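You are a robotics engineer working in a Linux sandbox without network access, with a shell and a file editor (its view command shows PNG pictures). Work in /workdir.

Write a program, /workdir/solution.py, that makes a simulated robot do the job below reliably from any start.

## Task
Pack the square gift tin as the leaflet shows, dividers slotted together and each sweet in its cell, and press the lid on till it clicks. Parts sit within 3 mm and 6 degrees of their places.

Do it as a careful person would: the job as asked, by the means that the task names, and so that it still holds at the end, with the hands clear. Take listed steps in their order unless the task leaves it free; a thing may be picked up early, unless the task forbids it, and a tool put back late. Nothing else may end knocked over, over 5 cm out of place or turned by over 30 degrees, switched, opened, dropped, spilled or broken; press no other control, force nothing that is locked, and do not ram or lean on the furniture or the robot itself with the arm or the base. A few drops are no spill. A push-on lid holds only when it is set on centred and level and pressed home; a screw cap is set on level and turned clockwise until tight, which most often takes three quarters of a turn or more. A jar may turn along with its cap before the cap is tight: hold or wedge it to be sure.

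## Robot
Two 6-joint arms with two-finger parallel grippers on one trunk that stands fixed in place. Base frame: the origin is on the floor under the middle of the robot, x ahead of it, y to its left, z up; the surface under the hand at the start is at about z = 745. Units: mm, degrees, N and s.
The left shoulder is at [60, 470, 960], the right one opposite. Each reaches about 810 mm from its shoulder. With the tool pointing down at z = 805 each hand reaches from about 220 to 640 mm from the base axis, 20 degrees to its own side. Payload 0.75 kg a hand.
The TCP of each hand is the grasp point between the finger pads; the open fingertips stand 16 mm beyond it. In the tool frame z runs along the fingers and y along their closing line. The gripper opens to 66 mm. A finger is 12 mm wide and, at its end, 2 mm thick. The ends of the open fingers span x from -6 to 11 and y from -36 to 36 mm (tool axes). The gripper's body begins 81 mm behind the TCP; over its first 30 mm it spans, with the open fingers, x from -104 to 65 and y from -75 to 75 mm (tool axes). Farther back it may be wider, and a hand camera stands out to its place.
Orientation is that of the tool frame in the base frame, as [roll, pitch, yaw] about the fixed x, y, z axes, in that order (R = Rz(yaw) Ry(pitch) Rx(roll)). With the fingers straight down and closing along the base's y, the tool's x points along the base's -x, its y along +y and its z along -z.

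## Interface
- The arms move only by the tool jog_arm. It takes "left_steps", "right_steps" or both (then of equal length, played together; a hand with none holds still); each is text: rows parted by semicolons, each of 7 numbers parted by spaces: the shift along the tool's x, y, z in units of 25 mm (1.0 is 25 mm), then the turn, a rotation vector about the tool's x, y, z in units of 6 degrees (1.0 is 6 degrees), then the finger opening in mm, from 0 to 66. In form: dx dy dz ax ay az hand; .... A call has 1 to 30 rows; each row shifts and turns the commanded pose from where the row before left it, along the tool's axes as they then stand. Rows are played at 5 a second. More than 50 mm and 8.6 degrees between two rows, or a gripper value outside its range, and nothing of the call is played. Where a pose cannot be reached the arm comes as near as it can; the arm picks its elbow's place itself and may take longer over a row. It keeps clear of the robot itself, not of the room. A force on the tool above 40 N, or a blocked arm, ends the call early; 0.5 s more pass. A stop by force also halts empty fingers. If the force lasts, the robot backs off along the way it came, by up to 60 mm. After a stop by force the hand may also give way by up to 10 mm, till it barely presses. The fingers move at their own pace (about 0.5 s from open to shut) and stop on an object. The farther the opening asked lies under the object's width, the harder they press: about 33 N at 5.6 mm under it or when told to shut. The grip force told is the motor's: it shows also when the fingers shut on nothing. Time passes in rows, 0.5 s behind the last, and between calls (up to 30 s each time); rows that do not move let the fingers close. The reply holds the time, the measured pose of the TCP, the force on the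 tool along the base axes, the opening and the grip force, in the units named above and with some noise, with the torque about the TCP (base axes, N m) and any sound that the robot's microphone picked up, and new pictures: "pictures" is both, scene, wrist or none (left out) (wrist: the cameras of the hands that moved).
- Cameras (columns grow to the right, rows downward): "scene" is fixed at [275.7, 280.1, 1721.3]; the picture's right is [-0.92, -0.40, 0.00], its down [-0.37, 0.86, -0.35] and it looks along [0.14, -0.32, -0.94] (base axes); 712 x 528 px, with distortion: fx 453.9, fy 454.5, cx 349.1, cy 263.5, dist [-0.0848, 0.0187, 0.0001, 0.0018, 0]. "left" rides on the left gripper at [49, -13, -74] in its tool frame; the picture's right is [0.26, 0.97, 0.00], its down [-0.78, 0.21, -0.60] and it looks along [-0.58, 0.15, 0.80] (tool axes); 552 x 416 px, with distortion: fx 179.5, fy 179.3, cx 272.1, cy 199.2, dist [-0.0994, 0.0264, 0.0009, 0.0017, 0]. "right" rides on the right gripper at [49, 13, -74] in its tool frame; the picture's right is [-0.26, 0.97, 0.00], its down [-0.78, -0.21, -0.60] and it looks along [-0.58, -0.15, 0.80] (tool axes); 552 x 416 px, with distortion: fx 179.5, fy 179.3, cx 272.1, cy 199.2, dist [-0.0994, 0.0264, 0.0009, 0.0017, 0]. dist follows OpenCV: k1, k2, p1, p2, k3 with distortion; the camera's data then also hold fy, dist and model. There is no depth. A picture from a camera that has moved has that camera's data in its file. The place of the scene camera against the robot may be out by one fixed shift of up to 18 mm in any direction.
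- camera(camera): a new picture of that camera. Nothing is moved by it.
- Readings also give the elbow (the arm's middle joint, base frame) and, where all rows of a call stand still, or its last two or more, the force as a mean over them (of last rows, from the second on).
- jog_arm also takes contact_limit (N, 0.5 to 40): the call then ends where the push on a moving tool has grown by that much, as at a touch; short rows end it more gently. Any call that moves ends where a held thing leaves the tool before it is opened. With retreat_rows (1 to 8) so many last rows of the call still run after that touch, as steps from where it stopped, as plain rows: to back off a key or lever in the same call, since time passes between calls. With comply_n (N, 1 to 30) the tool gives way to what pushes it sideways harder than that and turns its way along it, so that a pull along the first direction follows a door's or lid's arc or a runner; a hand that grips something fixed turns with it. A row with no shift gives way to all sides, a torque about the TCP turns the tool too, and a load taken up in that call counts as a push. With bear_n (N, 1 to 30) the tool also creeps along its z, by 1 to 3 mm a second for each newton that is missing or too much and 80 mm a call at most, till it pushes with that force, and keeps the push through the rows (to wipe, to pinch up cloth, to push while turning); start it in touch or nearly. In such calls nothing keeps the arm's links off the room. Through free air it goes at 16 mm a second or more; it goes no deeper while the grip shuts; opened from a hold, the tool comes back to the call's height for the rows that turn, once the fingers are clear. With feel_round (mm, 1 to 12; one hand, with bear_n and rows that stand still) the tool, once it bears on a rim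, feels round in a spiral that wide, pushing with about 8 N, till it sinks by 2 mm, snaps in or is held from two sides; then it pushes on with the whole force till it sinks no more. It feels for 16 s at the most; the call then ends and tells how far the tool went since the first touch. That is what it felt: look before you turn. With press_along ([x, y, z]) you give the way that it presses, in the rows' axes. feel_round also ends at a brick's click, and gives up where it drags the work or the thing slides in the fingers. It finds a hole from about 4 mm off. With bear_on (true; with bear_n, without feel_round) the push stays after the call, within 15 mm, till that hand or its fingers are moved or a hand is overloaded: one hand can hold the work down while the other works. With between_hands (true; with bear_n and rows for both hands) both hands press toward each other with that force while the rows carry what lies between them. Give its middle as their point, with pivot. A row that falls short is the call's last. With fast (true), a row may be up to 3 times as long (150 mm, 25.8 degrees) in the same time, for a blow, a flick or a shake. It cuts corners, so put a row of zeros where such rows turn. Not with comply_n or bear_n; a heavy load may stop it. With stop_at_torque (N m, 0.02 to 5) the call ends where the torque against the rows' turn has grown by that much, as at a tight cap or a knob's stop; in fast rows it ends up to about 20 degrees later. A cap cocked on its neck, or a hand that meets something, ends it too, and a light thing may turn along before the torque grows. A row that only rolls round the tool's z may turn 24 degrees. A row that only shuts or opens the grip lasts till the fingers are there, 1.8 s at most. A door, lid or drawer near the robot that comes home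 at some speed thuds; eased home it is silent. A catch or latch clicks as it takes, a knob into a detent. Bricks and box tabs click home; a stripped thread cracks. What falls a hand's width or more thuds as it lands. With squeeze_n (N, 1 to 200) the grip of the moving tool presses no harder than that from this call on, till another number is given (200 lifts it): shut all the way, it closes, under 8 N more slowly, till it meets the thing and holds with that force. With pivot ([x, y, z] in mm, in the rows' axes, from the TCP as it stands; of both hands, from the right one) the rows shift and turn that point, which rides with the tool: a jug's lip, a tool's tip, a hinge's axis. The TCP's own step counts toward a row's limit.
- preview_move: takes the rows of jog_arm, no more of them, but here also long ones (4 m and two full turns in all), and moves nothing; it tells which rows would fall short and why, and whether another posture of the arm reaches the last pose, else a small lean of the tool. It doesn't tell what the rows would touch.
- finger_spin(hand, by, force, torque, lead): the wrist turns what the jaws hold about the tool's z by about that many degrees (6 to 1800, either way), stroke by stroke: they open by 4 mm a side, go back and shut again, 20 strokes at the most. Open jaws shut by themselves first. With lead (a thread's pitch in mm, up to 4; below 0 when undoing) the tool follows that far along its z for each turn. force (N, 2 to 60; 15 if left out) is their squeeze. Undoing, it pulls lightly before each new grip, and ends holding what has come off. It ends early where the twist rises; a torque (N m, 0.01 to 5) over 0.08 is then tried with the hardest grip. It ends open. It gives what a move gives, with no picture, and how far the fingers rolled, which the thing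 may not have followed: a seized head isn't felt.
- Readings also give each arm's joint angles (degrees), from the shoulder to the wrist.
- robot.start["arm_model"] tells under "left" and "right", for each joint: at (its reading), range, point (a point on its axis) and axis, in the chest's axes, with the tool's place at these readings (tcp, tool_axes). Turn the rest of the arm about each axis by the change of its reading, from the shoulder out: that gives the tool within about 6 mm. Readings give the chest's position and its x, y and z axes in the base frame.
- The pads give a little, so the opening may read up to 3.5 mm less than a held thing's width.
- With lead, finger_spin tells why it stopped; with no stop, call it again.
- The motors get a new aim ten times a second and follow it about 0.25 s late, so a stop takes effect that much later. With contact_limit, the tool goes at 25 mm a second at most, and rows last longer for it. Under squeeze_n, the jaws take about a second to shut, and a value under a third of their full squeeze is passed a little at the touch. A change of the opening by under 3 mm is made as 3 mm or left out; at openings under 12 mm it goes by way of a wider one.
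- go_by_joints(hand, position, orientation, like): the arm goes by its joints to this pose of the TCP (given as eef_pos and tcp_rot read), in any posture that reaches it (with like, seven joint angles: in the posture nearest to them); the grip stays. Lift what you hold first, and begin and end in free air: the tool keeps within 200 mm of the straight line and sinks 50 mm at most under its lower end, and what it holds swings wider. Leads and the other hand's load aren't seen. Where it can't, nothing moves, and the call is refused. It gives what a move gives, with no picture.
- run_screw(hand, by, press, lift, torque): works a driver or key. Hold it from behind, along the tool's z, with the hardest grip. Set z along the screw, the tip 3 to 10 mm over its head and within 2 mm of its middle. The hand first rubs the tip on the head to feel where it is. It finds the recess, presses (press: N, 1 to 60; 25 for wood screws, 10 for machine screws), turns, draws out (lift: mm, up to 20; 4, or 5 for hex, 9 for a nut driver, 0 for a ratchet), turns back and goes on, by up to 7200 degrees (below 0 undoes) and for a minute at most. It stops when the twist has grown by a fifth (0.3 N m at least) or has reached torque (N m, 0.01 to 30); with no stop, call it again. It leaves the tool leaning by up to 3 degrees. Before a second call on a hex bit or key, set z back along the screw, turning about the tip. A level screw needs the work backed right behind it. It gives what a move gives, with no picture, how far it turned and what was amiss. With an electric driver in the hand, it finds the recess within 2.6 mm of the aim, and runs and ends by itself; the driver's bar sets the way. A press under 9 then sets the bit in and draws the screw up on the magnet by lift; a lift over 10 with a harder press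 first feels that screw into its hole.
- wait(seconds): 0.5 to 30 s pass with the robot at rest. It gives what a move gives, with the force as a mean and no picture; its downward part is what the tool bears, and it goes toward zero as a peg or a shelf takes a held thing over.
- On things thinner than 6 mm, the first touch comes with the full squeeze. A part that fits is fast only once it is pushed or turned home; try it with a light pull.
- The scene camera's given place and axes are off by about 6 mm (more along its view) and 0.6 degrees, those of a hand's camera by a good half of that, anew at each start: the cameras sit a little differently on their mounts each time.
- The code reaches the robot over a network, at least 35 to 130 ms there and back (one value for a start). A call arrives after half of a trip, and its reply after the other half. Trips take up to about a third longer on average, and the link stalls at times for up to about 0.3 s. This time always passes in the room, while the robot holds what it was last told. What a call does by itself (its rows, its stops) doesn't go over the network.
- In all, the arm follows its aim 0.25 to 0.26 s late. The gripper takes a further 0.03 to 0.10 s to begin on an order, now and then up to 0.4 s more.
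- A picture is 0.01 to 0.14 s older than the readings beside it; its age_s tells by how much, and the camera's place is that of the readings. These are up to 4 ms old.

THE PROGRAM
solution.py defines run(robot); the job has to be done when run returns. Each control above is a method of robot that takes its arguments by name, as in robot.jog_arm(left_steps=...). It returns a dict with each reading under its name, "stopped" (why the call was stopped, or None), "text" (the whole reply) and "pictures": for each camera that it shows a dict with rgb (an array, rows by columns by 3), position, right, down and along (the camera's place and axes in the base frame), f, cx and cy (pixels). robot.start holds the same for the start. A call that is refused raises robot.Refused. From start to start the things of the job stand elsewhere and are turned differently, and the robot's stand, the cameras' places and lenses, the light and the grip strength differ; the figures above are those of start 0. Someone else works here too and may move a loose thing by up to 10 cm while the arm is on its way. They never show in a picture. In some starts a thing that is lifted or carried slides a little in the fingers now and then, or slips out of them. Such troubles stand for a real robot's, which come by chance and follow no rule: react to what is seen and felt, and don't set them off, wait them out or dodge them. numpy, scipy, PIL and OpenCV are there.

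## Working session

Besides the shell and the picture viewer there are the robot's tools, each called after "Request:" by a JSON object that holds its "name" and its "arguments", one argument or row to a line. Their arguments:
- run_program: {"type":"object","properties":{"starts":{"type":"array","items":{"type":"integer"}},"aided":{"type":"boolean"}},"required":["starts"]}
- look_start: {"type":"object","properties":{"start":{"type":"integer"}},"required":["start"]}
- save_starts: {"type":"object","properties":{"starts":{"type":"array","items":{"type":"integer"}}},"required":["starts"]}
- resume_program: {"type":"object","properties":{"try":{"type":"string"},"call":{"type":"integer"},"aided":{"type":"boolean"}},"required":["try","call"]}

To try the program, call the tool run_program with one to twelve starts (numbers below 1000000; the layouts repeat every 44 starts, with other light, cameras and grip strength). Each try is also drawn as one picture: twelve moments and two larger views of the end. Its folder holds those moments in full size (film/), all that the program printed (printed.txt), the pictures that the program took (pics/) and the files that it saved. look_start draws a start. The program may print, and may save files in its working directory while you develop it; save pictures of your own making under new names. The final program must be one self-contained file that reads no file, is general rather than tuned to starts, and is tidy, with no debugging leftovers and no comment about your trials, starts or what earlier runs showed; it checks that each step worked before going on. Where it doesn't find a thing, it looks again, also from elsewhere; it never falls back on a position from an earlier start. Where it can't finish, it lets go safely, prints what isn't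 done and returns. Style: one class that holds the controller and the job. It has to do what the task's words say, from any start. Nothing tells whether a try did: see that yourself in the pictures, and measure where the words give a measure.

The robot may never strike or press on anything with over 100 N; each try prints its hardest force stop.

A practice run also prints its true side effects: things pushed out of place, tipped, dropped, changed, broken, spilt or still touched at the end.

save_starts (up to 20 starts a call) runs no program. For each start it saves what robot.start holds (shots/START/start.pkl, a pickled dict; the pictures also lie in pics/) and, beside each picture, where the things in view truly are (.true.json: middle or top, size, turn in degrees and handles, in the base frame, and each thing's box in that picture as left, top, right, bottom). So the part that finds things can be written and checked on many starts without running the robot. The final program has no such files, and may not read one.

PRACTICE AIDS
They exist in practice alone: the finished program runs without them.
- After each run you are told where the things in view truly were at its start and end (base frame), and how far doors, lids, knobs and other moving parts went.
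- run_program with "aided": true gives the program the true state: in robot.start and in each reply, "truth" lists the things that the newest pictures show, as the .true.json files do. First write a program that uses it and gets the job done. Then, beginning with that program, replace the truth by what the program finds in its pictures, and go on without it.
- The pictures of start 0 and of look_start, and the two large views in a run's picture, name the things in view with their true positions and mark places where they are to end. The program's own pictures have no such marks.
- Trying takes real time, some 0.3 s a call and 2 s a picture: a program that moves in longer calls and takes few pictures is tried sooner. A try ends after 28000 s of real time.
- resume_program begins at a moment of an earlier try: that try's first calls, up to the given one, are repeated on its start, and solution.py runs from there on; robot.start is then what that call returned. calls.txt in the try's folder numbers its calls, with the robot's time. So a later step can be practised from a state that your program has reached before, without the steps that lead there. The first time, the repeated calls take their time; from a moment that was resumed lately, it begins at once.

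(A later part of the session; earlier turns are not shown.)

View /workdir/v/a.png

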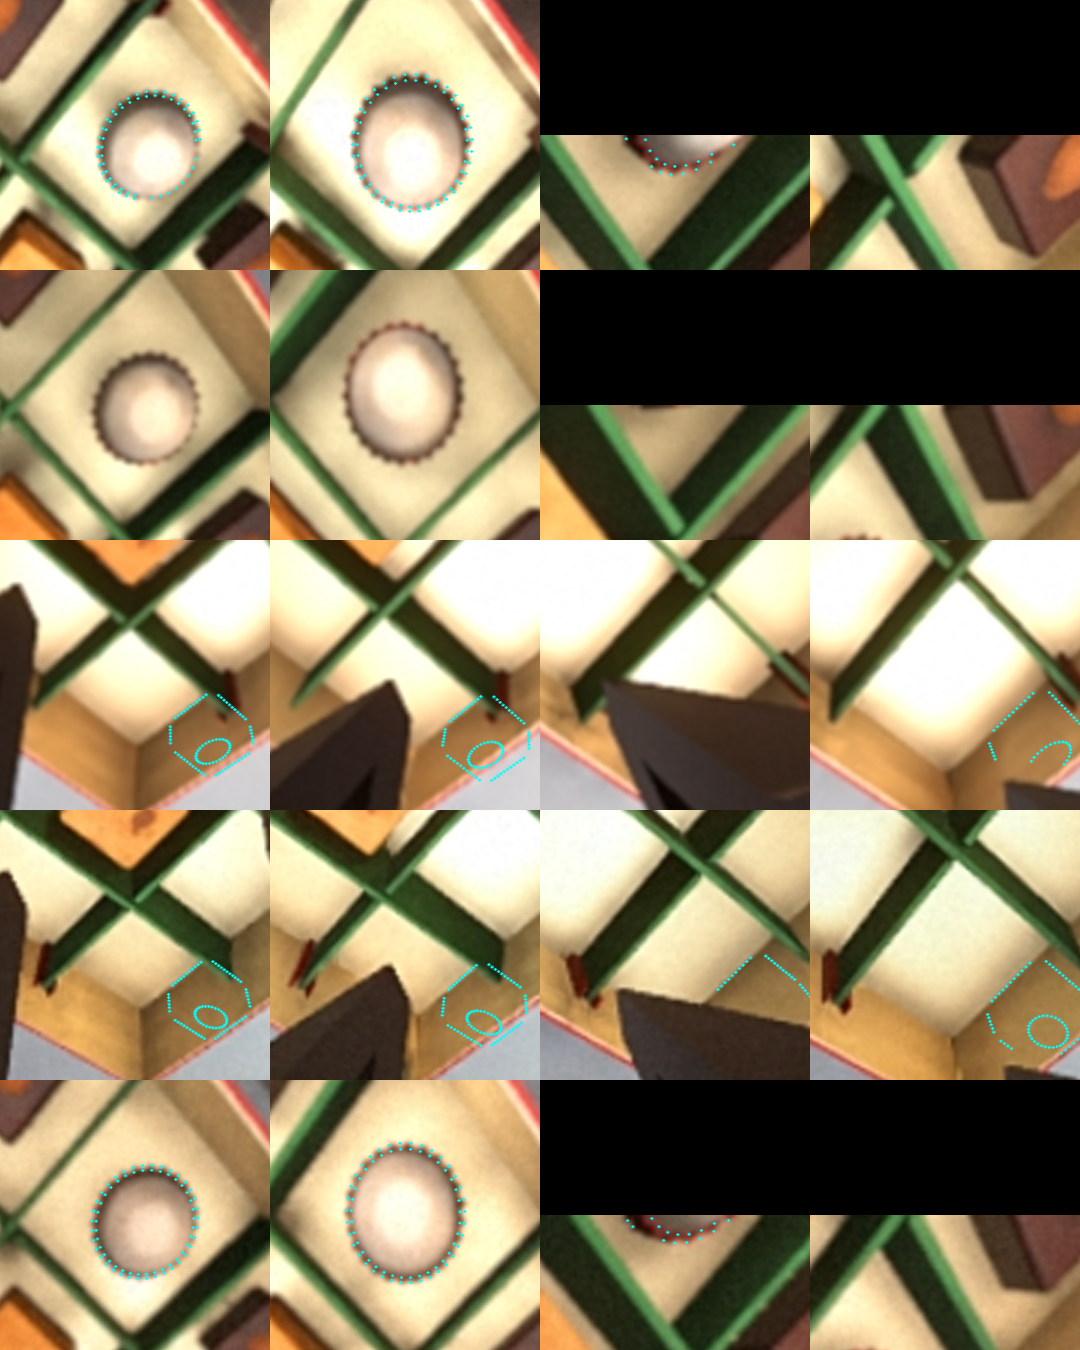

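```bash
cd /workdir && ls && wc -l src/* && cat build.sh && cat src/a_geo.py src/b_vis.py
```

```text
__pycache__
bias.py
build.sh
cal1.pkl
cal1.py
cal2.pkl
cal2.py
cal3.pkl
cal3.py
cal4.py
cal5.pkl
cal5.py
cal6.py
ct.py
drops.pkl
dv.py
ed.py
ev.py
exp
fr.py
fr2.py
fr3.py
fr4.py
hist.py
hist2.py
lay.py
lg.sh
lid.py
mont.py
ms.py
mt.py
pics
pk.py
pk.sh
pl.py
rs.sh
runs
rv.py
rv2.py
sh.py
shots
solution.py
src
src_026
src_028
src_stray
st.py
st2.py
start0
sv.py
t1.py
t10.py
t11.py
t12.py
t13.py
t14.py
t15.py
t16.py
t17.py
t18.py
t19.py
t2.py
t20.py
t21.py
t22.py
t23.py
t24.py
t3.py
t4.py
t5.py
t6.py
t7.py
t8.py
t9.py
tr.sh
tt.py
v
vt.py
zv.py
  201 src/a_geo.py
  405 src/b_vis.py
  265 src/c_plan.py
  154 src/d_ctl.py
  221 src/e_see.py
  221 src/f_hand.py
  204 src/g_job.py
    4 src/y_run.py
   78 src/z_dev.py
 1753 total
#!/bin/bash
# build.sh final | build.sh dev [exp/file.py]
cd /workdir
if [ "$1" = final ]; then cat src/[a-y]_*.py > solution.py; else cat src/[a-z]_*.py $2 > solution.py; fi
python -m py_compile solution.py && wc -l solution.py
"""Packs the square gift tin as its leaflet shows and presses the lid on.

Poses are 4 x 4 matrices in the base frame (mm), angles are degrees. A thing's own frame has
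its origin in the middle of its underside; the tin's x axis runs from guide to guide.
"""
import itertools
import math
from types import SimpleNamespace

import cv2
import numpy as np
from scipy import ndimage
from scipy.optimize import least_squares
from scipy.spatial import ConvexHull, distance
from scipy.spatial.transform import Rotation

LEFT, RIGHT = "left", "right"
OTHER, SIGN = {LEFT: RIGHT, RIGHT: LEFT}, {LEFT: 1, RIGHT: -1}
TABLE = 745.0
CLEAR = TABLE + 100.0                                       # fingertips this high pass over everything

# The arm: shoulder to elbow, elbow to wrist, wrist to TCP.
UPPER, FORE, WRIST = 305.85, 300.0, 199.73
SHOULDER = np.array([60.0, 470.0, 960.0])
REACH = 596.0
TIP = np.array([3.8, 0.0, 15.7])                            # middle of the fingertips, tool frame
SHOWN_GAP = 30.0                                            # opening at which a camera measures its fingers

# The things.
TIN_IN, TIN_OUT, TIN_FLOOR, TIN_TOP = 90.0, 92.5, 4.0, 54.0
SLOT, CELL, GRID_TOP = 30.0, 60.0, 32.0
SIZE = {"tin": (185.0, 185.0, TIN_TOP), "lid": (192.6, 192.6, 17.0), "card": (179.0, 2.4, 28.0),
        "blondie": (32.0, 32.0, 18.0), "fudge": (29.0, 29.0, 21.0), "snowball": (33.0, 33.0, 32.0)}
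SWEETS = ("blondie", "fudge", "snowball")
PERIOD = {"tin": 90, "lid": 90, "card": 180, "blondie": 90, "fudge": 90, "snowball": 15}
FOOT = {"tin": 0.0, "lid": 0.0, "card": 8.0, "blondie": 4.0, "fudge": 4.0, "snowball": 4.0}   # on rack or tray
BALL_RADIUS, FRILL_TOP = 15.5, 16.4
PECAN = (9.0, 6.0, 22.0)                                    # half length, half width, height
CASE_RINGS = (15.3, 15.9), (16.6, 15.9), (12.2, 0.0)        # radius and height: lip inside, outside, foot
LID_PRINT, LID_BEAD, KNOB_TOP, LID_HOME = 83.4, 2.5, 44.0, 40.5


# ---------------------------------------------------------------------------------- geometry

def shift(x=0.0, y=0.0, z=0.0):
    pose = np.eye(4)
    pose[:3, 3] = x, y, z
    return pose


def turn(axis, angle):
    i, j = {"x": (1, 2), "y": (2, 0), "z": (0, 1)}[axis]
    c, s = math.cos(math.radians(angle)), math.sin(math.radians(angle))
    pose = np.eye(4)
    pose[i, i], pose[i, j], pose[j, i], pose[j, j] = c, -s, s, c
    return pose


def twist(vector):
    """The pose made of a shift and a rotation vector."""
    pose = shift(*vector[:3])
    pose[:3, :3] = Rotation.from_rotvec(vector[3:], degrees=True).as_matrix()
    return pose


def untwist(pose):
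    return np.r_[pose[:3, 3], Rotation.from_matrix(pose[:3, :3]).as_rotvec(degrees=True)]


def inverse(pose):
    return np.linalg.inv(pose)


def carry(pose, points):
    return np.asarray(points, float) @ pose[:3, :3].T + pose[:3, 3]


def yaw_of(pose):
    return math.degrees(math.atan2(pose[1, 0], pose[0, 0]))


def tilt_of(pose):
    return math.degrees(math.acos(np.clip(pose[2, 2], -1, 1)))


def level(pose, z=None):
    """The same place and heading without any tilt."""
    return shift(pose[0, 3], pose[1, 3], pose[2, 3] if z is None else z) @ turn("z", yaw_of(pose))


def apart(a, b):
    """Distance between two poses as seen from above."""
    return math.hypot(*(a[:2, 3] - b[:2, 3]))


def wrap(angle, period=360.0):
    return (angle + period / 2) % period - period / 2


def turned_like(pose, model, period):
    """Of the poses that a symmetric thing cannot tell apart, the one nearest to the model."""
    return pose @ turn("z", period * round(yaw_of(inverse(pose) @ model) / period))


def blend(a, b, part):
    step = untwist(inverse(a) @ b)
    return a @ twist(step * part)


def pointing_down(yaw, lean):
    """The tool with its fingertips at the origin; its camera faces yaw, its fingers lean that way."""
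    return turn("z", yaw) @ turn("y", 180 - lean) @ shift(*-TIP)


def shoulder(side):
    return SHOULDER * (1, SIGN[side], 1)


def bearing(side, point):
    """The direction from the shoulder to a point, as seen from above."""
    x, y = point[:2] - shoulder(side)[:2]
    return math.degrees(math.atan2(y, x))


def tool_pose(side, q):
    return (shift(*shoulder(side)) @ turn("z", q[0]) @ turn("y", q[1]) @ shift(z=UPPER) @ turn("y", q[2])
            @ shift(z=FORE) @ turn("z", q[3]) @ turn("y", q[4]) @ turn("z", q[5]) @ shift(z=WRIST))


def joints_for(side, pose):
    """Elbow-up joint angles for a tool pose; a pose beyond reach gives a straight elbow."""
    x, y, z = pose[:3, 3] - WRIST * pose[:3, 2] - shoulder(side)
    bend = math.acos(np.clip((x * x + y * y + z * z - UPPER ** 2 - FORE ** 2) / (2 * UPPER * FORE), -1, 1))
    lift = math.atan2(math.hypot(x, y), z) - math.atan2(FORE * math.sin(bend), UPPER + FORE * math.cos(bend))
    waist, lift, bend = np.degrees([math.atan2(y, x), lift, bend])
    rest = (turn("z", waist) @ turn("y", lift + bend)).T @ pose
    wrist = [math.atan2(rest[1, 2], rest[0, 2]), math.acos(np.clip(rest[2, 2], -1, 1)),
             math.atan2(rest[2, 1], -rest[2, 0])]
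    return np.r_[waist, lift, bend, np.degrees(wrist)]


def sag(q):
    """How far the arm's weight draws each joint past its aim."""
    upper, fore, hand = np.sin(np.radians(np.cumsum(q[[1, 2, 4]])))
    return np.array([0, 0.79 * upper + 0.61 * fore + 0.32 * hand, 0.51 * fore - 0.13 * hand, 0, 0.08 * hand, 0])


def friction(q):
    """How far each joint trails its aim while it moves."""
    return np.array([0.11, 0.11 + 0.64 * abs(sag(q)[1]), 0.33, 0.16, 0.13, 0.12])


def box(low, high):
    """A convex solid as rows (normal, offset); it is where all of them are negative."""
    return np.r_[np.c_[np.eye(3), -np.array(high, float)], np.c_[-np.eye(3), np.array(low, float)]]


def placed(solid, pose):
    return solid @ inverse(pose)


def body(kind, margin=0.0):
    x, y, z = SIZE[kind]
    return box((-x / 2 - margin, -y / 2 - margin, -margin), (x / 2 + margin, y / 2 + margin, z + margin))


def corners(*sections):
    """The corners of rectangles given as (x from, x to, y from, y to, z)."""
    return np.array([(x, y, s[4]) for s in sections for x in s[:2] for y in s[2:4]], float)


def hull(sections):
    return np.unique(ConvexHull(corners(*sections)).equations.round(6), axis=0)


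FINGER = [hull([(-3.5, 11, -1.5, 3, 17.5), (-22, 21, 2, 26, -36), (-28, 21, 3, 28, -50)]),
          hull([(10, 22, 3, 28, -33), (10, 27.5, 3, 28, -39), (10, 29, 3, 29, -48), (10, 26, 3, 30, -57)]),
          hull([(-28, 21, 3, 29, -48), (-28, 21, 3, 29, -82)])]
PALM = box((-104, -75, -200), (30, 75, -78))
TIN_WALLS = [placed(box((TIN_IN, -TIN_OUT, 0), (TIN_OUT, TIN_OUT, TIN_TOP)), turn("z", 90 * k)) for k in range(4)]
RACK = box((-67, -30, -8), (67, 30, 7))


def finger_frames(tool, gap):
    return [tool @ np.diag([1.0, sign, 1, 1]) @ shift(y=gap / 2) for sign in (1, -1)]


def gripper(tool, gap):
    return [placed(part, frame) for frame in finger_frames(tool, gap) for part in FINGER] + [placed(PALM, tool)]


def blocked(eye, points, solids, near=0.0, far=0.995):
    """Which sight lines meet a solid between near and far (the point itself lies at 1)."""
    hit = np.zeros(len(points), bool)
    for solid in solids:
        rate = (points - eye) @ solid[:, :3].T + 1e-9
        cross = -(solid[:, :3] @ eye + solid[:, 3]) / rate
        hit |= (np.where(rate < 0, cross, near).max(1, initial=near)
                < np.where(rate > 0, cross, far).min(1, initial=far))
    return hit


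# ------------------------------------------------------------------------------------ vision

def project(view, points):
    local = (points - view.pose[:3, 3]) @ view.pose[:3, :3]
    depth = np.maximum(local[..., 2], 1e-3)
    x, y = np.clip(local[..., 0] / depth, -9, 9), np.clip(local[..., 1] / depth, -9, 9)
    k1, k2, p1, p2, k3 = view.dist
    r = x * x + y * y
    gain = 1 + np.polyval([k3, k2, k1, 0], np.minimum(r, view.field))
    bent = np.stack([x * gain + 2 * p1 * x * y + p2 * (r + 2 * x * x),
                     y * gain + 2 * p2 * x * y + p1 * (r + 2 * y * y)], -1)
    return bent * view.focal + view.centre


def in_picture(view, pixels, border=3):
    return np.all((pixels > border) & (pixels < np.array(view.rgb.shape[1::-1]) - 1 - border), -1)


def sample(image, pixels):
    return cv2.remap(image, pixels.astype(np.float32), None, cv2.INTER_LINEAR, borderMode=cv2.BORDER_REPLICATE)


def make_view(picture):
    pose = shift(*picture["position"])
    pose[:3, :3] = Rotation.from_matrix(np.array([picture[k] for k in ("right", "down", "along")]).T).as_matrix()
    focal = np.array([picture["f"], picture.get("fy", picture["f"])])
    centre = np.array([picture["cx"], picture["cy"]]) - 0.5
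    return SimpleNamespace(rgb=np.asarray(picture["rgb"], np.float32), pose=pose, focal=focal, centre=centre,
                           dist=picture.get("dist", np.zeros(5)), field=1.6 * np.sum((centre / focal) ** 2),
                           side=None, hands=[])


def ramp(value, low, high):
    return np.clip((value - low) / (high - low), 0, 1)


def colour(name, rgb):
    """How surely (0 to 1) each pixel has the named colour."""
    r, g, b = np.moveaxis(rgb / (rgb.max(-1, keepdims=True) + 12), -1, 0)
    if name == "green":
        return ramp(g - np.maximum(r, b) + 0.07 * ramp(rgb[..., 1], 60, 25) * ramp(g - b, 0.15, 0.3), 0.03, 0.14)
    if name == "red":
        return ramp(r - g - np.abs(g - b), 0.22, 0.42)
    if name == "orange":
        return ramp(rgb @ np.float32([1, -0.5, -0.65]), 22, 90)
    return ramp(g - b, 0.05, 0.14) * ramp(2 * g - r - b, -0.12, -0.04) * ramp(r - g, -0.05, -0.01)


# Each kind of edge: the colour mix that rises outward across it, the colour that must end there,
# and the rise that counts as a clear edge.
EDGE_KINDS = {"rim": ((1, -2, 1), None, 24), "floor": ((0.5, 0, -1), None, 12), "red": ((-1, 2, -1), None, 40),
              "frill": ((1, -1, 0), None, 14), "case": ((0, 1, 0), None, 40), "any": ((1, 1, 1), None, 30),
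              "dark": ((0.3, 0.4, 0.3), None, 40), "pecan": ((-0.7, -0.3, 0.8), None, 20),
              "green": ((0.8, 0, 0.2), "green", 24), "orange": ((-1, 0.5, 0.65), "orange", 26),
              "brown": ((-0.3, 1, 0.1), None, 32), "shade": ((-0.5, -0.5, 0), None, 24)}


def edge(kind, start, end, outward, spacing=4.0):
    """Points along a straight edge, with its direction and a step toward its outer side."""
    start, end = np.array(start, float), np.array(end, float)
    length = np.linalg.norm(end - start)
    count = max(1, round(length / spacing))
    points = start + np.outer((np.arange(count) + 0.5) / count, end - start)
    return kind, points, np.tile((end - start) / length, (count, 1)), np.tile(np.array(outward, float), (count, 1))


def outline(kind, size, eye, spacing=(2, 2, 2.5), bevel=2.4):
    """The edges of a box that part it from its background as seen from the eye."""
    half = np.array(size) / 2
    middle = np.array([0, 0, half[2]])
    edges = []
    for along, sa, sb in itertools.product(range(3), (1, -1), (1, -1)):
        axis, a, b = np.roll(np.eye(3), -along, 0) * [[1], [sa], [sb]]
        at = middle + (a + b) * half
        if ((eye - at) @ a > 0) != ((eye - at) @ b > 0) and half[along] > 2:
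            outward = np.cross(axis, eye - at)
            outward *= np.sign(outward @ (a + b)) / np.linalg.norm(outward)
            at = at + bevel * (outward - a - b)
            run = axis * (half - bevel - 1)
            edges.append(edge(kind, at - run, at + run, outward, spacing[along]))
    return edges


def square(edges_of_side, eye):
    """The edges of one side of a square thing, repeated on all four."""
    edges = []
    for k in range(4):
        quarter = turn("z", 90 * k)[:3, :3]
        edges += [(kind, *(part @ quarter.T for part in parts)) for kind, *parts in edges_of_side(eye @ quarter)]
    return edges


def tin_edges(eye):
    def side(eye):
        band = (1.95, 0, -13 if eye[0] - TIN_OUT > 0.02 * (eye[2] - TIN_TOP) else 0)
        edges = [edge("rim", (91.2, -86, TIN_TOP), (91.2, 86, TIN_TOP), band)]
        for a, b in ((-86, -38), (-22, 22), (38, 86)):
            kind, points, along, outward = edge("floor", (TIN_IN, a, TIN_FLOOR), (TIN_IN, b, TIN_FLOOR), (1, 0, 0))
            mouth = points + (eye - points) * (TIN_TOP - TIN_FLOOR) / (eye[2] - TIN_FLOOR)
            seen = np.abs(mouth[:, :2]).max(1) < TIN_IN - 5
            edges.append((kind, points[seen], along[seen], outward[seen]))
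        return edges
    return square(side, eye)


def lid_edges(eye):
    half, top = SIZE["lid"][0] / 2, SIZE["lid"][2]

    def side(eye):
        z = LID_BEAD if eye[0] > half else top
        return [edge("rim", (LID_PRINT, -80, top), (LID_PRINT, 80, top), (half - LID_PRINT, 0, 0)),
                edge("red", (half, -86, z), (half, 86, z), (1, 0, 0))]
    return square(side, eye)


def circle(count):
    angle = np.linspace(0, 2 * math.pi, count, endpoint=False)
    return np.c_[np.cos(angle), np.sin(angle), 0 * angle]


def ball_edge(eye):
    """The outline of a snowball where it stands out of its case."""
    sight, outward = eye - (0, 0, FRILL_TOP), circle(36)
    frame, sine = Rotation.align_vectors([sight], [(0, 0, 1)])[0], BALL_RADIUS / np.linalg.norm(sight)
    normal = frame.apply(outward * math.sqrt(1 - sine ** 2) + (0, 0, sine))
    far, along = normal[:, 2] > 0.3, frame.apply(np.cross((0, 0, 1), outward))
    return "any", normal[far] * BALL_RADIUS + (0, 0, FRILL_TOP), along[far], normal[far]


def snowball_edges(eye):
    """Where the red paper case meets the ball, the outline of the case, and that of the ball over it."""
    outward = circle(36)
    inner, top, foot = (outward * radius + (0, 0, z) for radius, z in CASE_RINGS)
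    facing = np.sum((eye - top) * outward, 1) / (eye - top)[:, 2]
    outer = np.where(facing[:, None] > 0.3, foot, top)
    near, along = facing > -0.3, np.cross((0, 0, 1), outward)
    return [("frill", inner[near], along[near], outward[near]), ("case", outer[near], along[near], outward[near]),
< truncated lines 436-447 >
...londie_edges(eye):
    """Its outline, and the top edges of the sides that face the eye, as these may lie in deep shade."""
    top = edge("shade", (15.9, -13.5, 16.7), (15.9, 13.5, 16.7), (1, 0, 0), 1.6)
    return outline("orange", SIZE["blondie"], eye) + square(lambda eye: [top] * int(eye[0] > 24), eye)


def finger_edges(eye):
    one = [edge("dark", (9.6, 2.2, 12.1), (13.5, 11.1, -7.5), (0.5, 1, 0.5), 2.5),
           edge("dark", (7.6, 0, 15.67), (-0.3, 0, 15.67), (0, -1, 0.5), 1.3),
           edge("dark", (-3.3, 0.57, 10), (-14.5, 3.68, -21), (-0.3, -1, 0), 4)]
    return [(kind, (points + (0, SHOWN_GAP / 2, 0)) * flip, along * flip, outward * flip)
            for kind, points, along, outward in one for flip in ((1, 1, 1), (1, -1, 1))]


EDGES = {"tin": tin_edges, "lid": lid_edges, "card": lambda eye: outline("green", SIZE["card"], eye, (4, 4, 2), 0),
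         "snowball": snowball_edges, "fudge": fudge_edges, "blondie": blondie_edges, "fingers": finger_edges,
         "covered blondie": lambda eye: outline("brown", SIZE["blondie"], eye)}


def edge_strength(kind, profiles, width):
    """How clearly an edge shows at each half pixel of each profile; 1 is a clear edge."""
    mix, inside, clear = EDGE_KINDS[kind]
    signal = (100 * np.log(profiles + 20) if kind in ("frill", "case", "pecan") else profiles) @ np.float32(mix) / clear
    strength = 4 * ndimage.gaussian_filter1d(signal, 1.2, axis=1, order=1)
    if kind == "any":
        strength = 4 * np.linalg.norm(ndimage.gaussian_filter1d(profiles, 1.2, axis=1, order=1), axis=2) / clear
    if kind == "rim":
        ridge = -10 * ndimage.gaussian_filter1d(signal, 2, axis=1, order=2)
        strength = np.where(width[:, None] < 2.6, ridge, strength)
    if inside:
        member = colour(inside, profiles)
        ends = ndimage.maximum_filter1d(np.roll(member, 3, 1), 3, axis=1) - np.roll(member, -4, 1)
        strength *= ramp(ndimage.maximum_filter1d(ends, 3, axis=1), 0.1, 0.5)
    return strength


def visible_edges(view, kind, pose, solids=(), alike=()):
    """The edge points of a thing that no solid hides and that lie on no like-coloured one, by kind of edge.

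    Each has its pixel, the edge's direction and outward normal there, the width of the band
    outside it, and its motion along the normal per unit of the thing's own twist.
    """
    eye = view.pose[:3, 3]
    edges = sorted(EDGES[kind](carry(inverse(pose), eye)), key=lambda e: e[0])
    for name, group in itertools.groupby(edges, key=lambda e: e[0]):
        points, along, outward = (np.concatenate(part) for part in list(zip(*group))[1:])
        world = carry(pose, points)
        pixels = project(view, world)
        seen = in_picture(view, pixels) & ~blocked(eye, world, [*view.hands, *solids])
        seen &= ~blocked(eye, world, alike, 0, 9)
        if seen.any():
            points, along, outward, pixels = points[seen], along[seen], outward[seen], pixels[seen]
            flow = np.stack([project(view, carry(pose, points + 0.1 * axis)) - pixels for axis in np.eye(3)], -1) * 10
            tangent = np.einsum("nij,nj->ni", flow, along)
            tangent /= np.linalg.norm(tangent, axis=1, keepdims=True) + 1e-9
            normal = tangent[:, ::-1] * (1, -1)
            width = np.einsum("ni,nij,nj->n", normal, flow, outward)
            normal *= np.where(width < 0, -1, 1)[:, None]
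            pull = np.einsum("ni,nij->nj", normal, flow)
            yield SimpleNamespace(name=name, pixels=pixels, tangent=tangent, normal=normal, width=np.abs(width),
                                  motion=np.c_[pull, np.radians(np.cross(points, pull))])


def search_edges(view, kind, pose, radius, solids, alike):
    """Looks across each visible edge point, up to radius pixels either way.

    Gives the strengths found, each point's motion, where on its profile the edge is expected, and
    whether that edge shows in any light.
    """
    steps = np.arange(-2 * radius - 8, 2 * radius + 9) / 2
    found = [(np.zeros((0, len(steps) - 14)), np.zeros((0, 6)), np.zeros(0), np.zeros(0, bool))]
    for part in visible_edges(view, kind, pose, solids, alike):
        line = part.pixels[:, None] + part.normal[:, None] * steps[:, None]
        profiles = np.mean([sample(view.rgb, line + k * part.tangent[:, None]) for k in (-1.5, -0.5, 0.5, 1.5)], 0)
        found.append((edge_strength(part.name, profiles, part.width)[:, 7:-7], part.motion,
                      np.where((part.name == "rim") & (part.width < 2.6), part.width / 2, 0),
                      np.full(len(line), part.name not in ("floor", "shade"))))
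    return [np.concatenate(part) for part in zip(*found)]


def vote(strength, motion, mean, spread):
    """The twist that lays most edge points on an edge, by a narrowing random search."""
    random = np.random.default_rng(0)
    middle = strength.shape[1] // 2
    votes = np.pad(ramp(strength, 0.25, 1), ((0, 0), (1, 1)))
    tries = mean + random.normal(size=(4000, 6)) * spread
    for blur in np.geomspace(max(middle / 6, 2), 2, 6):
        smooth = ndimage.gaussian_filter1d(ndimage.maximum_filter1d(votes, int(blur) | 1, axis=1), blur / 1.5, axis=1)
        smooth[:, [0, -1]] = 0
        index = np.clip(np.rint(2 * tries @ motion.T).astype(int) + middle + 1, 0, votes.shape[1] - 1)
        score = smooth[np.arange(len(motion)), index].sum(1) - 0.3 * np.sum(((tries - mean) / spread) ** 2, 1)
        best = tries[np.argsort(-score)[:60]]
        a, b, c = random.integers(60, size=(3, 1500))
        tries = np.r_[best, best[a // 2] + 0.45 * (best[b] - best[c])]
    return best[0]


def nearest_peaks(strength, expected, radius):
    """Offset (pixels) and weight of the edge on each profile that is clearest and nearest."""
    before, here, after = strength[:, :-2], strength[:, 1:-1], strength[:, 2:]
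    place = (np.arange(here.shape[1]) - here.shape[1] // 2) / 2 - expected[:, None]
    merit = np.where((here >= before) & (here > after), here, 0) / (1 + (place / radius) ** 2)
    at = np.arange(len(here)), merit.argmax(1)
    curve = np.minimum(before[at] - 2 * here[at] + after[at], -1e-6)
    offset = place[at] + np.clip((before[at] - after[at]) / curve, -1, 1) / 4
    return offset, ramp(here[at], 0.3, 1) * (merit[at] > 0)


def fit(kind, guess, views, spread, radius=6, solids=(), alike=()):
    """Refines a thing's pose on its edges. Spread is the guess's doubt in the thing's own axes.

    The result holds the pose, how many edge points agree with it, their share of those that
    should show, and the pose's information matrix.
    """
    spread = np.array(spread, float)
    result = SimpleNamespace(pose=guess, count=0.0, share=0.0, information=np.zeros((6, 6)))
    for span in [r for r in (radius, radius // 3) if r > 4] + [4, 2, 2]:
        found = [search_edges(view, kind, result.pose, span, solids, alike) for view in views]
        strength, motion, expected, sure = (np.concatenate(part) for part in zip(*found))
        if len(motion) < 6:
            result.count = result.share = 0.0
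            break
        back = untwist(inverse(result.pose) @ guess)
        if span > 4:
            result.pose = result.pose @ twist(vote(strength, motion, back, spread))
            continue
        offset, clear = nearest_peaks(strength, expected, span)
        step = np.zeros(6)
        for scale in np.geomspace(span / 2, 0.4, 5):
            weight = clear / (1 + ((motion @ step - offset) / scale) ** 2) / 0.7 ** 2
            result.information = motion.T @ (motion * weight[:, None])
            step = np.linalg.solve(result.information + np.diag(spread ** -2),
                                   motion.T @ (weight * offset) + back / spread ** 2)
        result.pose = result.pose @ twist(step)
        agree = (clear > 0.15) & (np.abs(motion @ step - offset) < 0.9)
        result.count, result.share = float(agree.sum()), max(agree.mean(), agree[sure].sum() / max(sure.sum(), 30))
    return result


# What each thing looks like from above: the height to look at, the score that is worth a closer look,
# and zones (feature, weight, from, to) given as distances outside its footprint.
LOOKS = {"tin": (TIN_TOP, 0.1, [("rim", 0.7, -4, 4), ("cream", 0.3, -22, -5), ("cream", -0.4, 6, 16),
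                                ("rim", -1.0, -93, -9), ("red", -1.5, -10, -4)]),
         "lid": (17, 0.4, [("red", 0.8, -10, -1), ("red", -0.8, 6, 16), ("rim", 0.5, -96, -14)]),
         "card": (22, 0.35, [("green", 1, -2, 1.5), ("green", -0.7, 12, 22), ("red", -1, -2, 20)]),
         "fudge": (16, 0.55, [("dark", 1, -8, -1), ("dark", -1, 8, 14)]),
         "blondie": (13, 0.5, [("orange", 1, -16, -1), ("orange", -1, 7, 13)]),
         "snowball": (FRILL_TOP, 0.25, [("line", 1, -2, 2), ("line", -1, -17, -7), ("line", -0.5, 9, 14),
                                        ("dark", -2, -17, -5), ("orange", -2, -17, 0)])}


def features(view, pixels, pitch):
    """Maps (0 to 1) of what marks the things, on a level plane whose points show at these pixels."""
    smooth = cv2.GaussianBlur(view.rgb, (0, 0), 0.6)
    redness = smooth @ np.float32([1, -2, 1]) / (cv2.dilate(smooth[..., 0], np.ones((5, 5))) + 40)
    thin = cv2.morphologyEx(np.maximum(redness, -0.03), cv2.MORPH_TOPHAT, np.ones((9, 9)))
    rgb = sample(view.rgb, pixels)
    r, g, b = np.moveaxis(rgb / (cv2.medianBlur(np.uint8(rgb), int(80 / pitch) | 1) + np.float32(8)), -1, 0)
    line = cv2.morphologyEx(g, cv2.MORPH_BLACKHAT, cv2.getStructuringElement(cv2.MORPH_ELLIPSE, (7, 7)))
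    maps = {name: colour(name, rgb) for name in ("green", "red", "cream")}
    maps.update(rim=sample(cv2.dilate(ramp(thin, 0.06, 0.16), np.ones((2, 2))), pixels), line=ramp(line, 0.04, 0.16),
                dark=ramp(g, 0.8, 0.62) * ramp(g - b, 0.22, 0.12), orange=ramp(g - b, 0.08, 0.18) * ramp(r, 0.4, 0.55))
    return maps


def find(kind, view, area, count=1, solids=()):
    """The likeliest places of a kind of thing within an area (x from, x to, y from, y to), best first."""
    height, least, zones = LOOKS[kind]
    length, width, _ = SIZE[kind]
    pitch = 3.0 if width > 100 else 1.5
    foot = TABLE + FOOT[kind]
    extent = math.ceil((math.hypot(length, width) / 2 + 22) / pitch)
    xs, ys = (np.arange(low - extent * pitch, high + extent * pitch, pitch) for low, high in (area[:2], area[2:]))
    plane = np.stack(np.meshgrid(xs, ys, [foot + height], indexing="ij"), -1)[:, :, 0]
    pixels = project(view, plane)
    free = ~blocked(view.pose[:3, 3], plane[::3, ::3].reshape(-1, 3), [*view.hands, *solids])
    free = np.kron(free.reshape(plane[::3, ::3].shape[:2]), np.ones((3, 3)))[:len(xs), :len(ys)]
    seen = in_picture(view, pixels) * free
    maps = {name: np.float32(feature * seen) for name, feature in features(view, pixels, pitch).items()}
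    grid = np.stack(np.meshgrid(*[np.arange(-extent, extent + 1) * pitch] * 2, indexing="ij"), -1)
    best, heading = np.full(seen.shape, -9.0), np.zeros(seen.shape)
    for yaw in range(0, PERIOD[kind], 3 if length > 100 else 15):
        local = np.abs(grid @ turn("z", yaw)[:2, :2])
        outside = np.hypot(*local.T) - length / 2 if kind == "snowball" else (local - (length / 2, width / 2)).max(-1)
        kernels = {}
        for name, weight, low, high in zones:
            zone = (outside >= low) & (outside <= high)
            kernels[name] = kernels.get(name, 0) + weight * zone / zone.sum()
        score = sum(cv2.filter2D(maps[name], -1, np.float32(kernel)) for name, kernel in kernels.items())
        heading[score > best] = yaw
        best = np.maximum(best, score)
    best, heading, plane = (part[extent:-extent, extent:-extent] for part in (best, heading, plane))
    places = []
    while len(places) < count and best.max() > least:
        at = np.unravel_index(best.argmax(), best.shape)
        places.append((best[at], shift(*plane[at][:2], foot) @ turn("z", heading[at])))
        best[overlaps(kind, places[-1][1], plane)] = -9
    return places


def overlaps(kind, pose, points):
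    """Whether a thing of the same kind at these points would be the one at this pose."""
    local = np.abs(carry(inverse(pose), points))
    return (local[..., 0] < 0.85 * SIZE[kind][0]) & (local[..., 1] < max(0.85 * SIZE[kind][1], 24))


def marks(view, pose, points, step, solids=()):
    """Colours at those points of a thing that show, and on both sides of each, one step away."""
    world = carry(pose, np.array(points, float) + np.multiply.outer((0, 1, -1), step)[:, None])
    pixels = project(view, world)
    hidden = blocked(view.pose[:3, 3], world.reshape(-1, 3), [*view.hands, *solids]).reshape(3, -1)
    return np.log(sample(view.rgb, pixels) + 20)[:, np.all(in_picture(view, pixels) & ~hidden, 0)]


def guide_evidence(view, tin):
    """Above zero where the dark guides show on the walls that this pose of the tin puts them on."""
    points = list(itertools.product((-86, 86), (-33, -27, 27, 33), (12, 18, 24, 30)))
    here, *beside = marks(view, tin, points, (0, 19, 0), [placed(wall, tin) for wall in TIN_WALLS])[..., 1]
    return float(np.sum(np.clip(np.min(beside, 0) - here, 0, 0.4) - 0.15))


def notches(view, card):
    """How much a divider's top edge differs at the slots from the edge beside them."""
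    found = []
    for slot in (-SLOT, SLOT):
        points = list(itertools.product(slot + np.arange(-3, 4), [0], (25, 28)))
        here, before, after = marks(view, card, points, (9, 0, 0))
        if len(here) == len(points):
            change = np.linalg.norm(here - (before + after) / 2, axis=1) - np.linalg.norm(before - after, axis=1) / 2
            found.append(np.sort(change)[-4:].mean())
    return min(found, default=0.0)


def lengthwise(views, card, alike):
    """How far along its x axis a divider's green lies from where this pose has it."""
    world = carry(card, [(x, 0, 26.5) for x in range(-129, 130)])
    green, shifts = np.zeros(len(world)), np.arange(-40, 41)
    for view in views:
        eye, pixels = view.pose[:3, 3], project(view, world)
        seen = in_picture(view, pixels) & ~blocked(eye, world, view.hands) & ~blocked(eye, world, alike, 0, 9)
        green += seen * (colour("green", sample(view.rgb, pixels[None])[0]) - 0.4)
    return shifts[np.argmax(np.convolve(green, np.ones(179), "valid") - 0.1 * np.abs(shifts))]


def table_edge(view, known):
    """The x of the table's front edge, which is known to lie before that x."""
    xs = np.arange(known + 12, 130, -2.0)
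    plane = np.stack(np.meshgrid(xs, np.arange(-160, 161, 8.0), [TABLE], indexing="ij"), -1)[:, :, 0]
    pixels = project(view, plane)
    seen = in_picture(view, pixels) & ~blocked(view.pose[:3, 3], plane.reshape(-1, 3), view.hands).reshape(len(xs), -1)
    blue = np.log(sample(view.rgb, pixels)[..., 2] + 20)
    for row in range(6, len(xs)):
        both = seen[row] & seen[row - 6]
        if both.sum() < 8 or np.mean(blue[row - 6, both] - blue[row, both] > 0.25) > 0.7:
            return xs[row]
    return known
```

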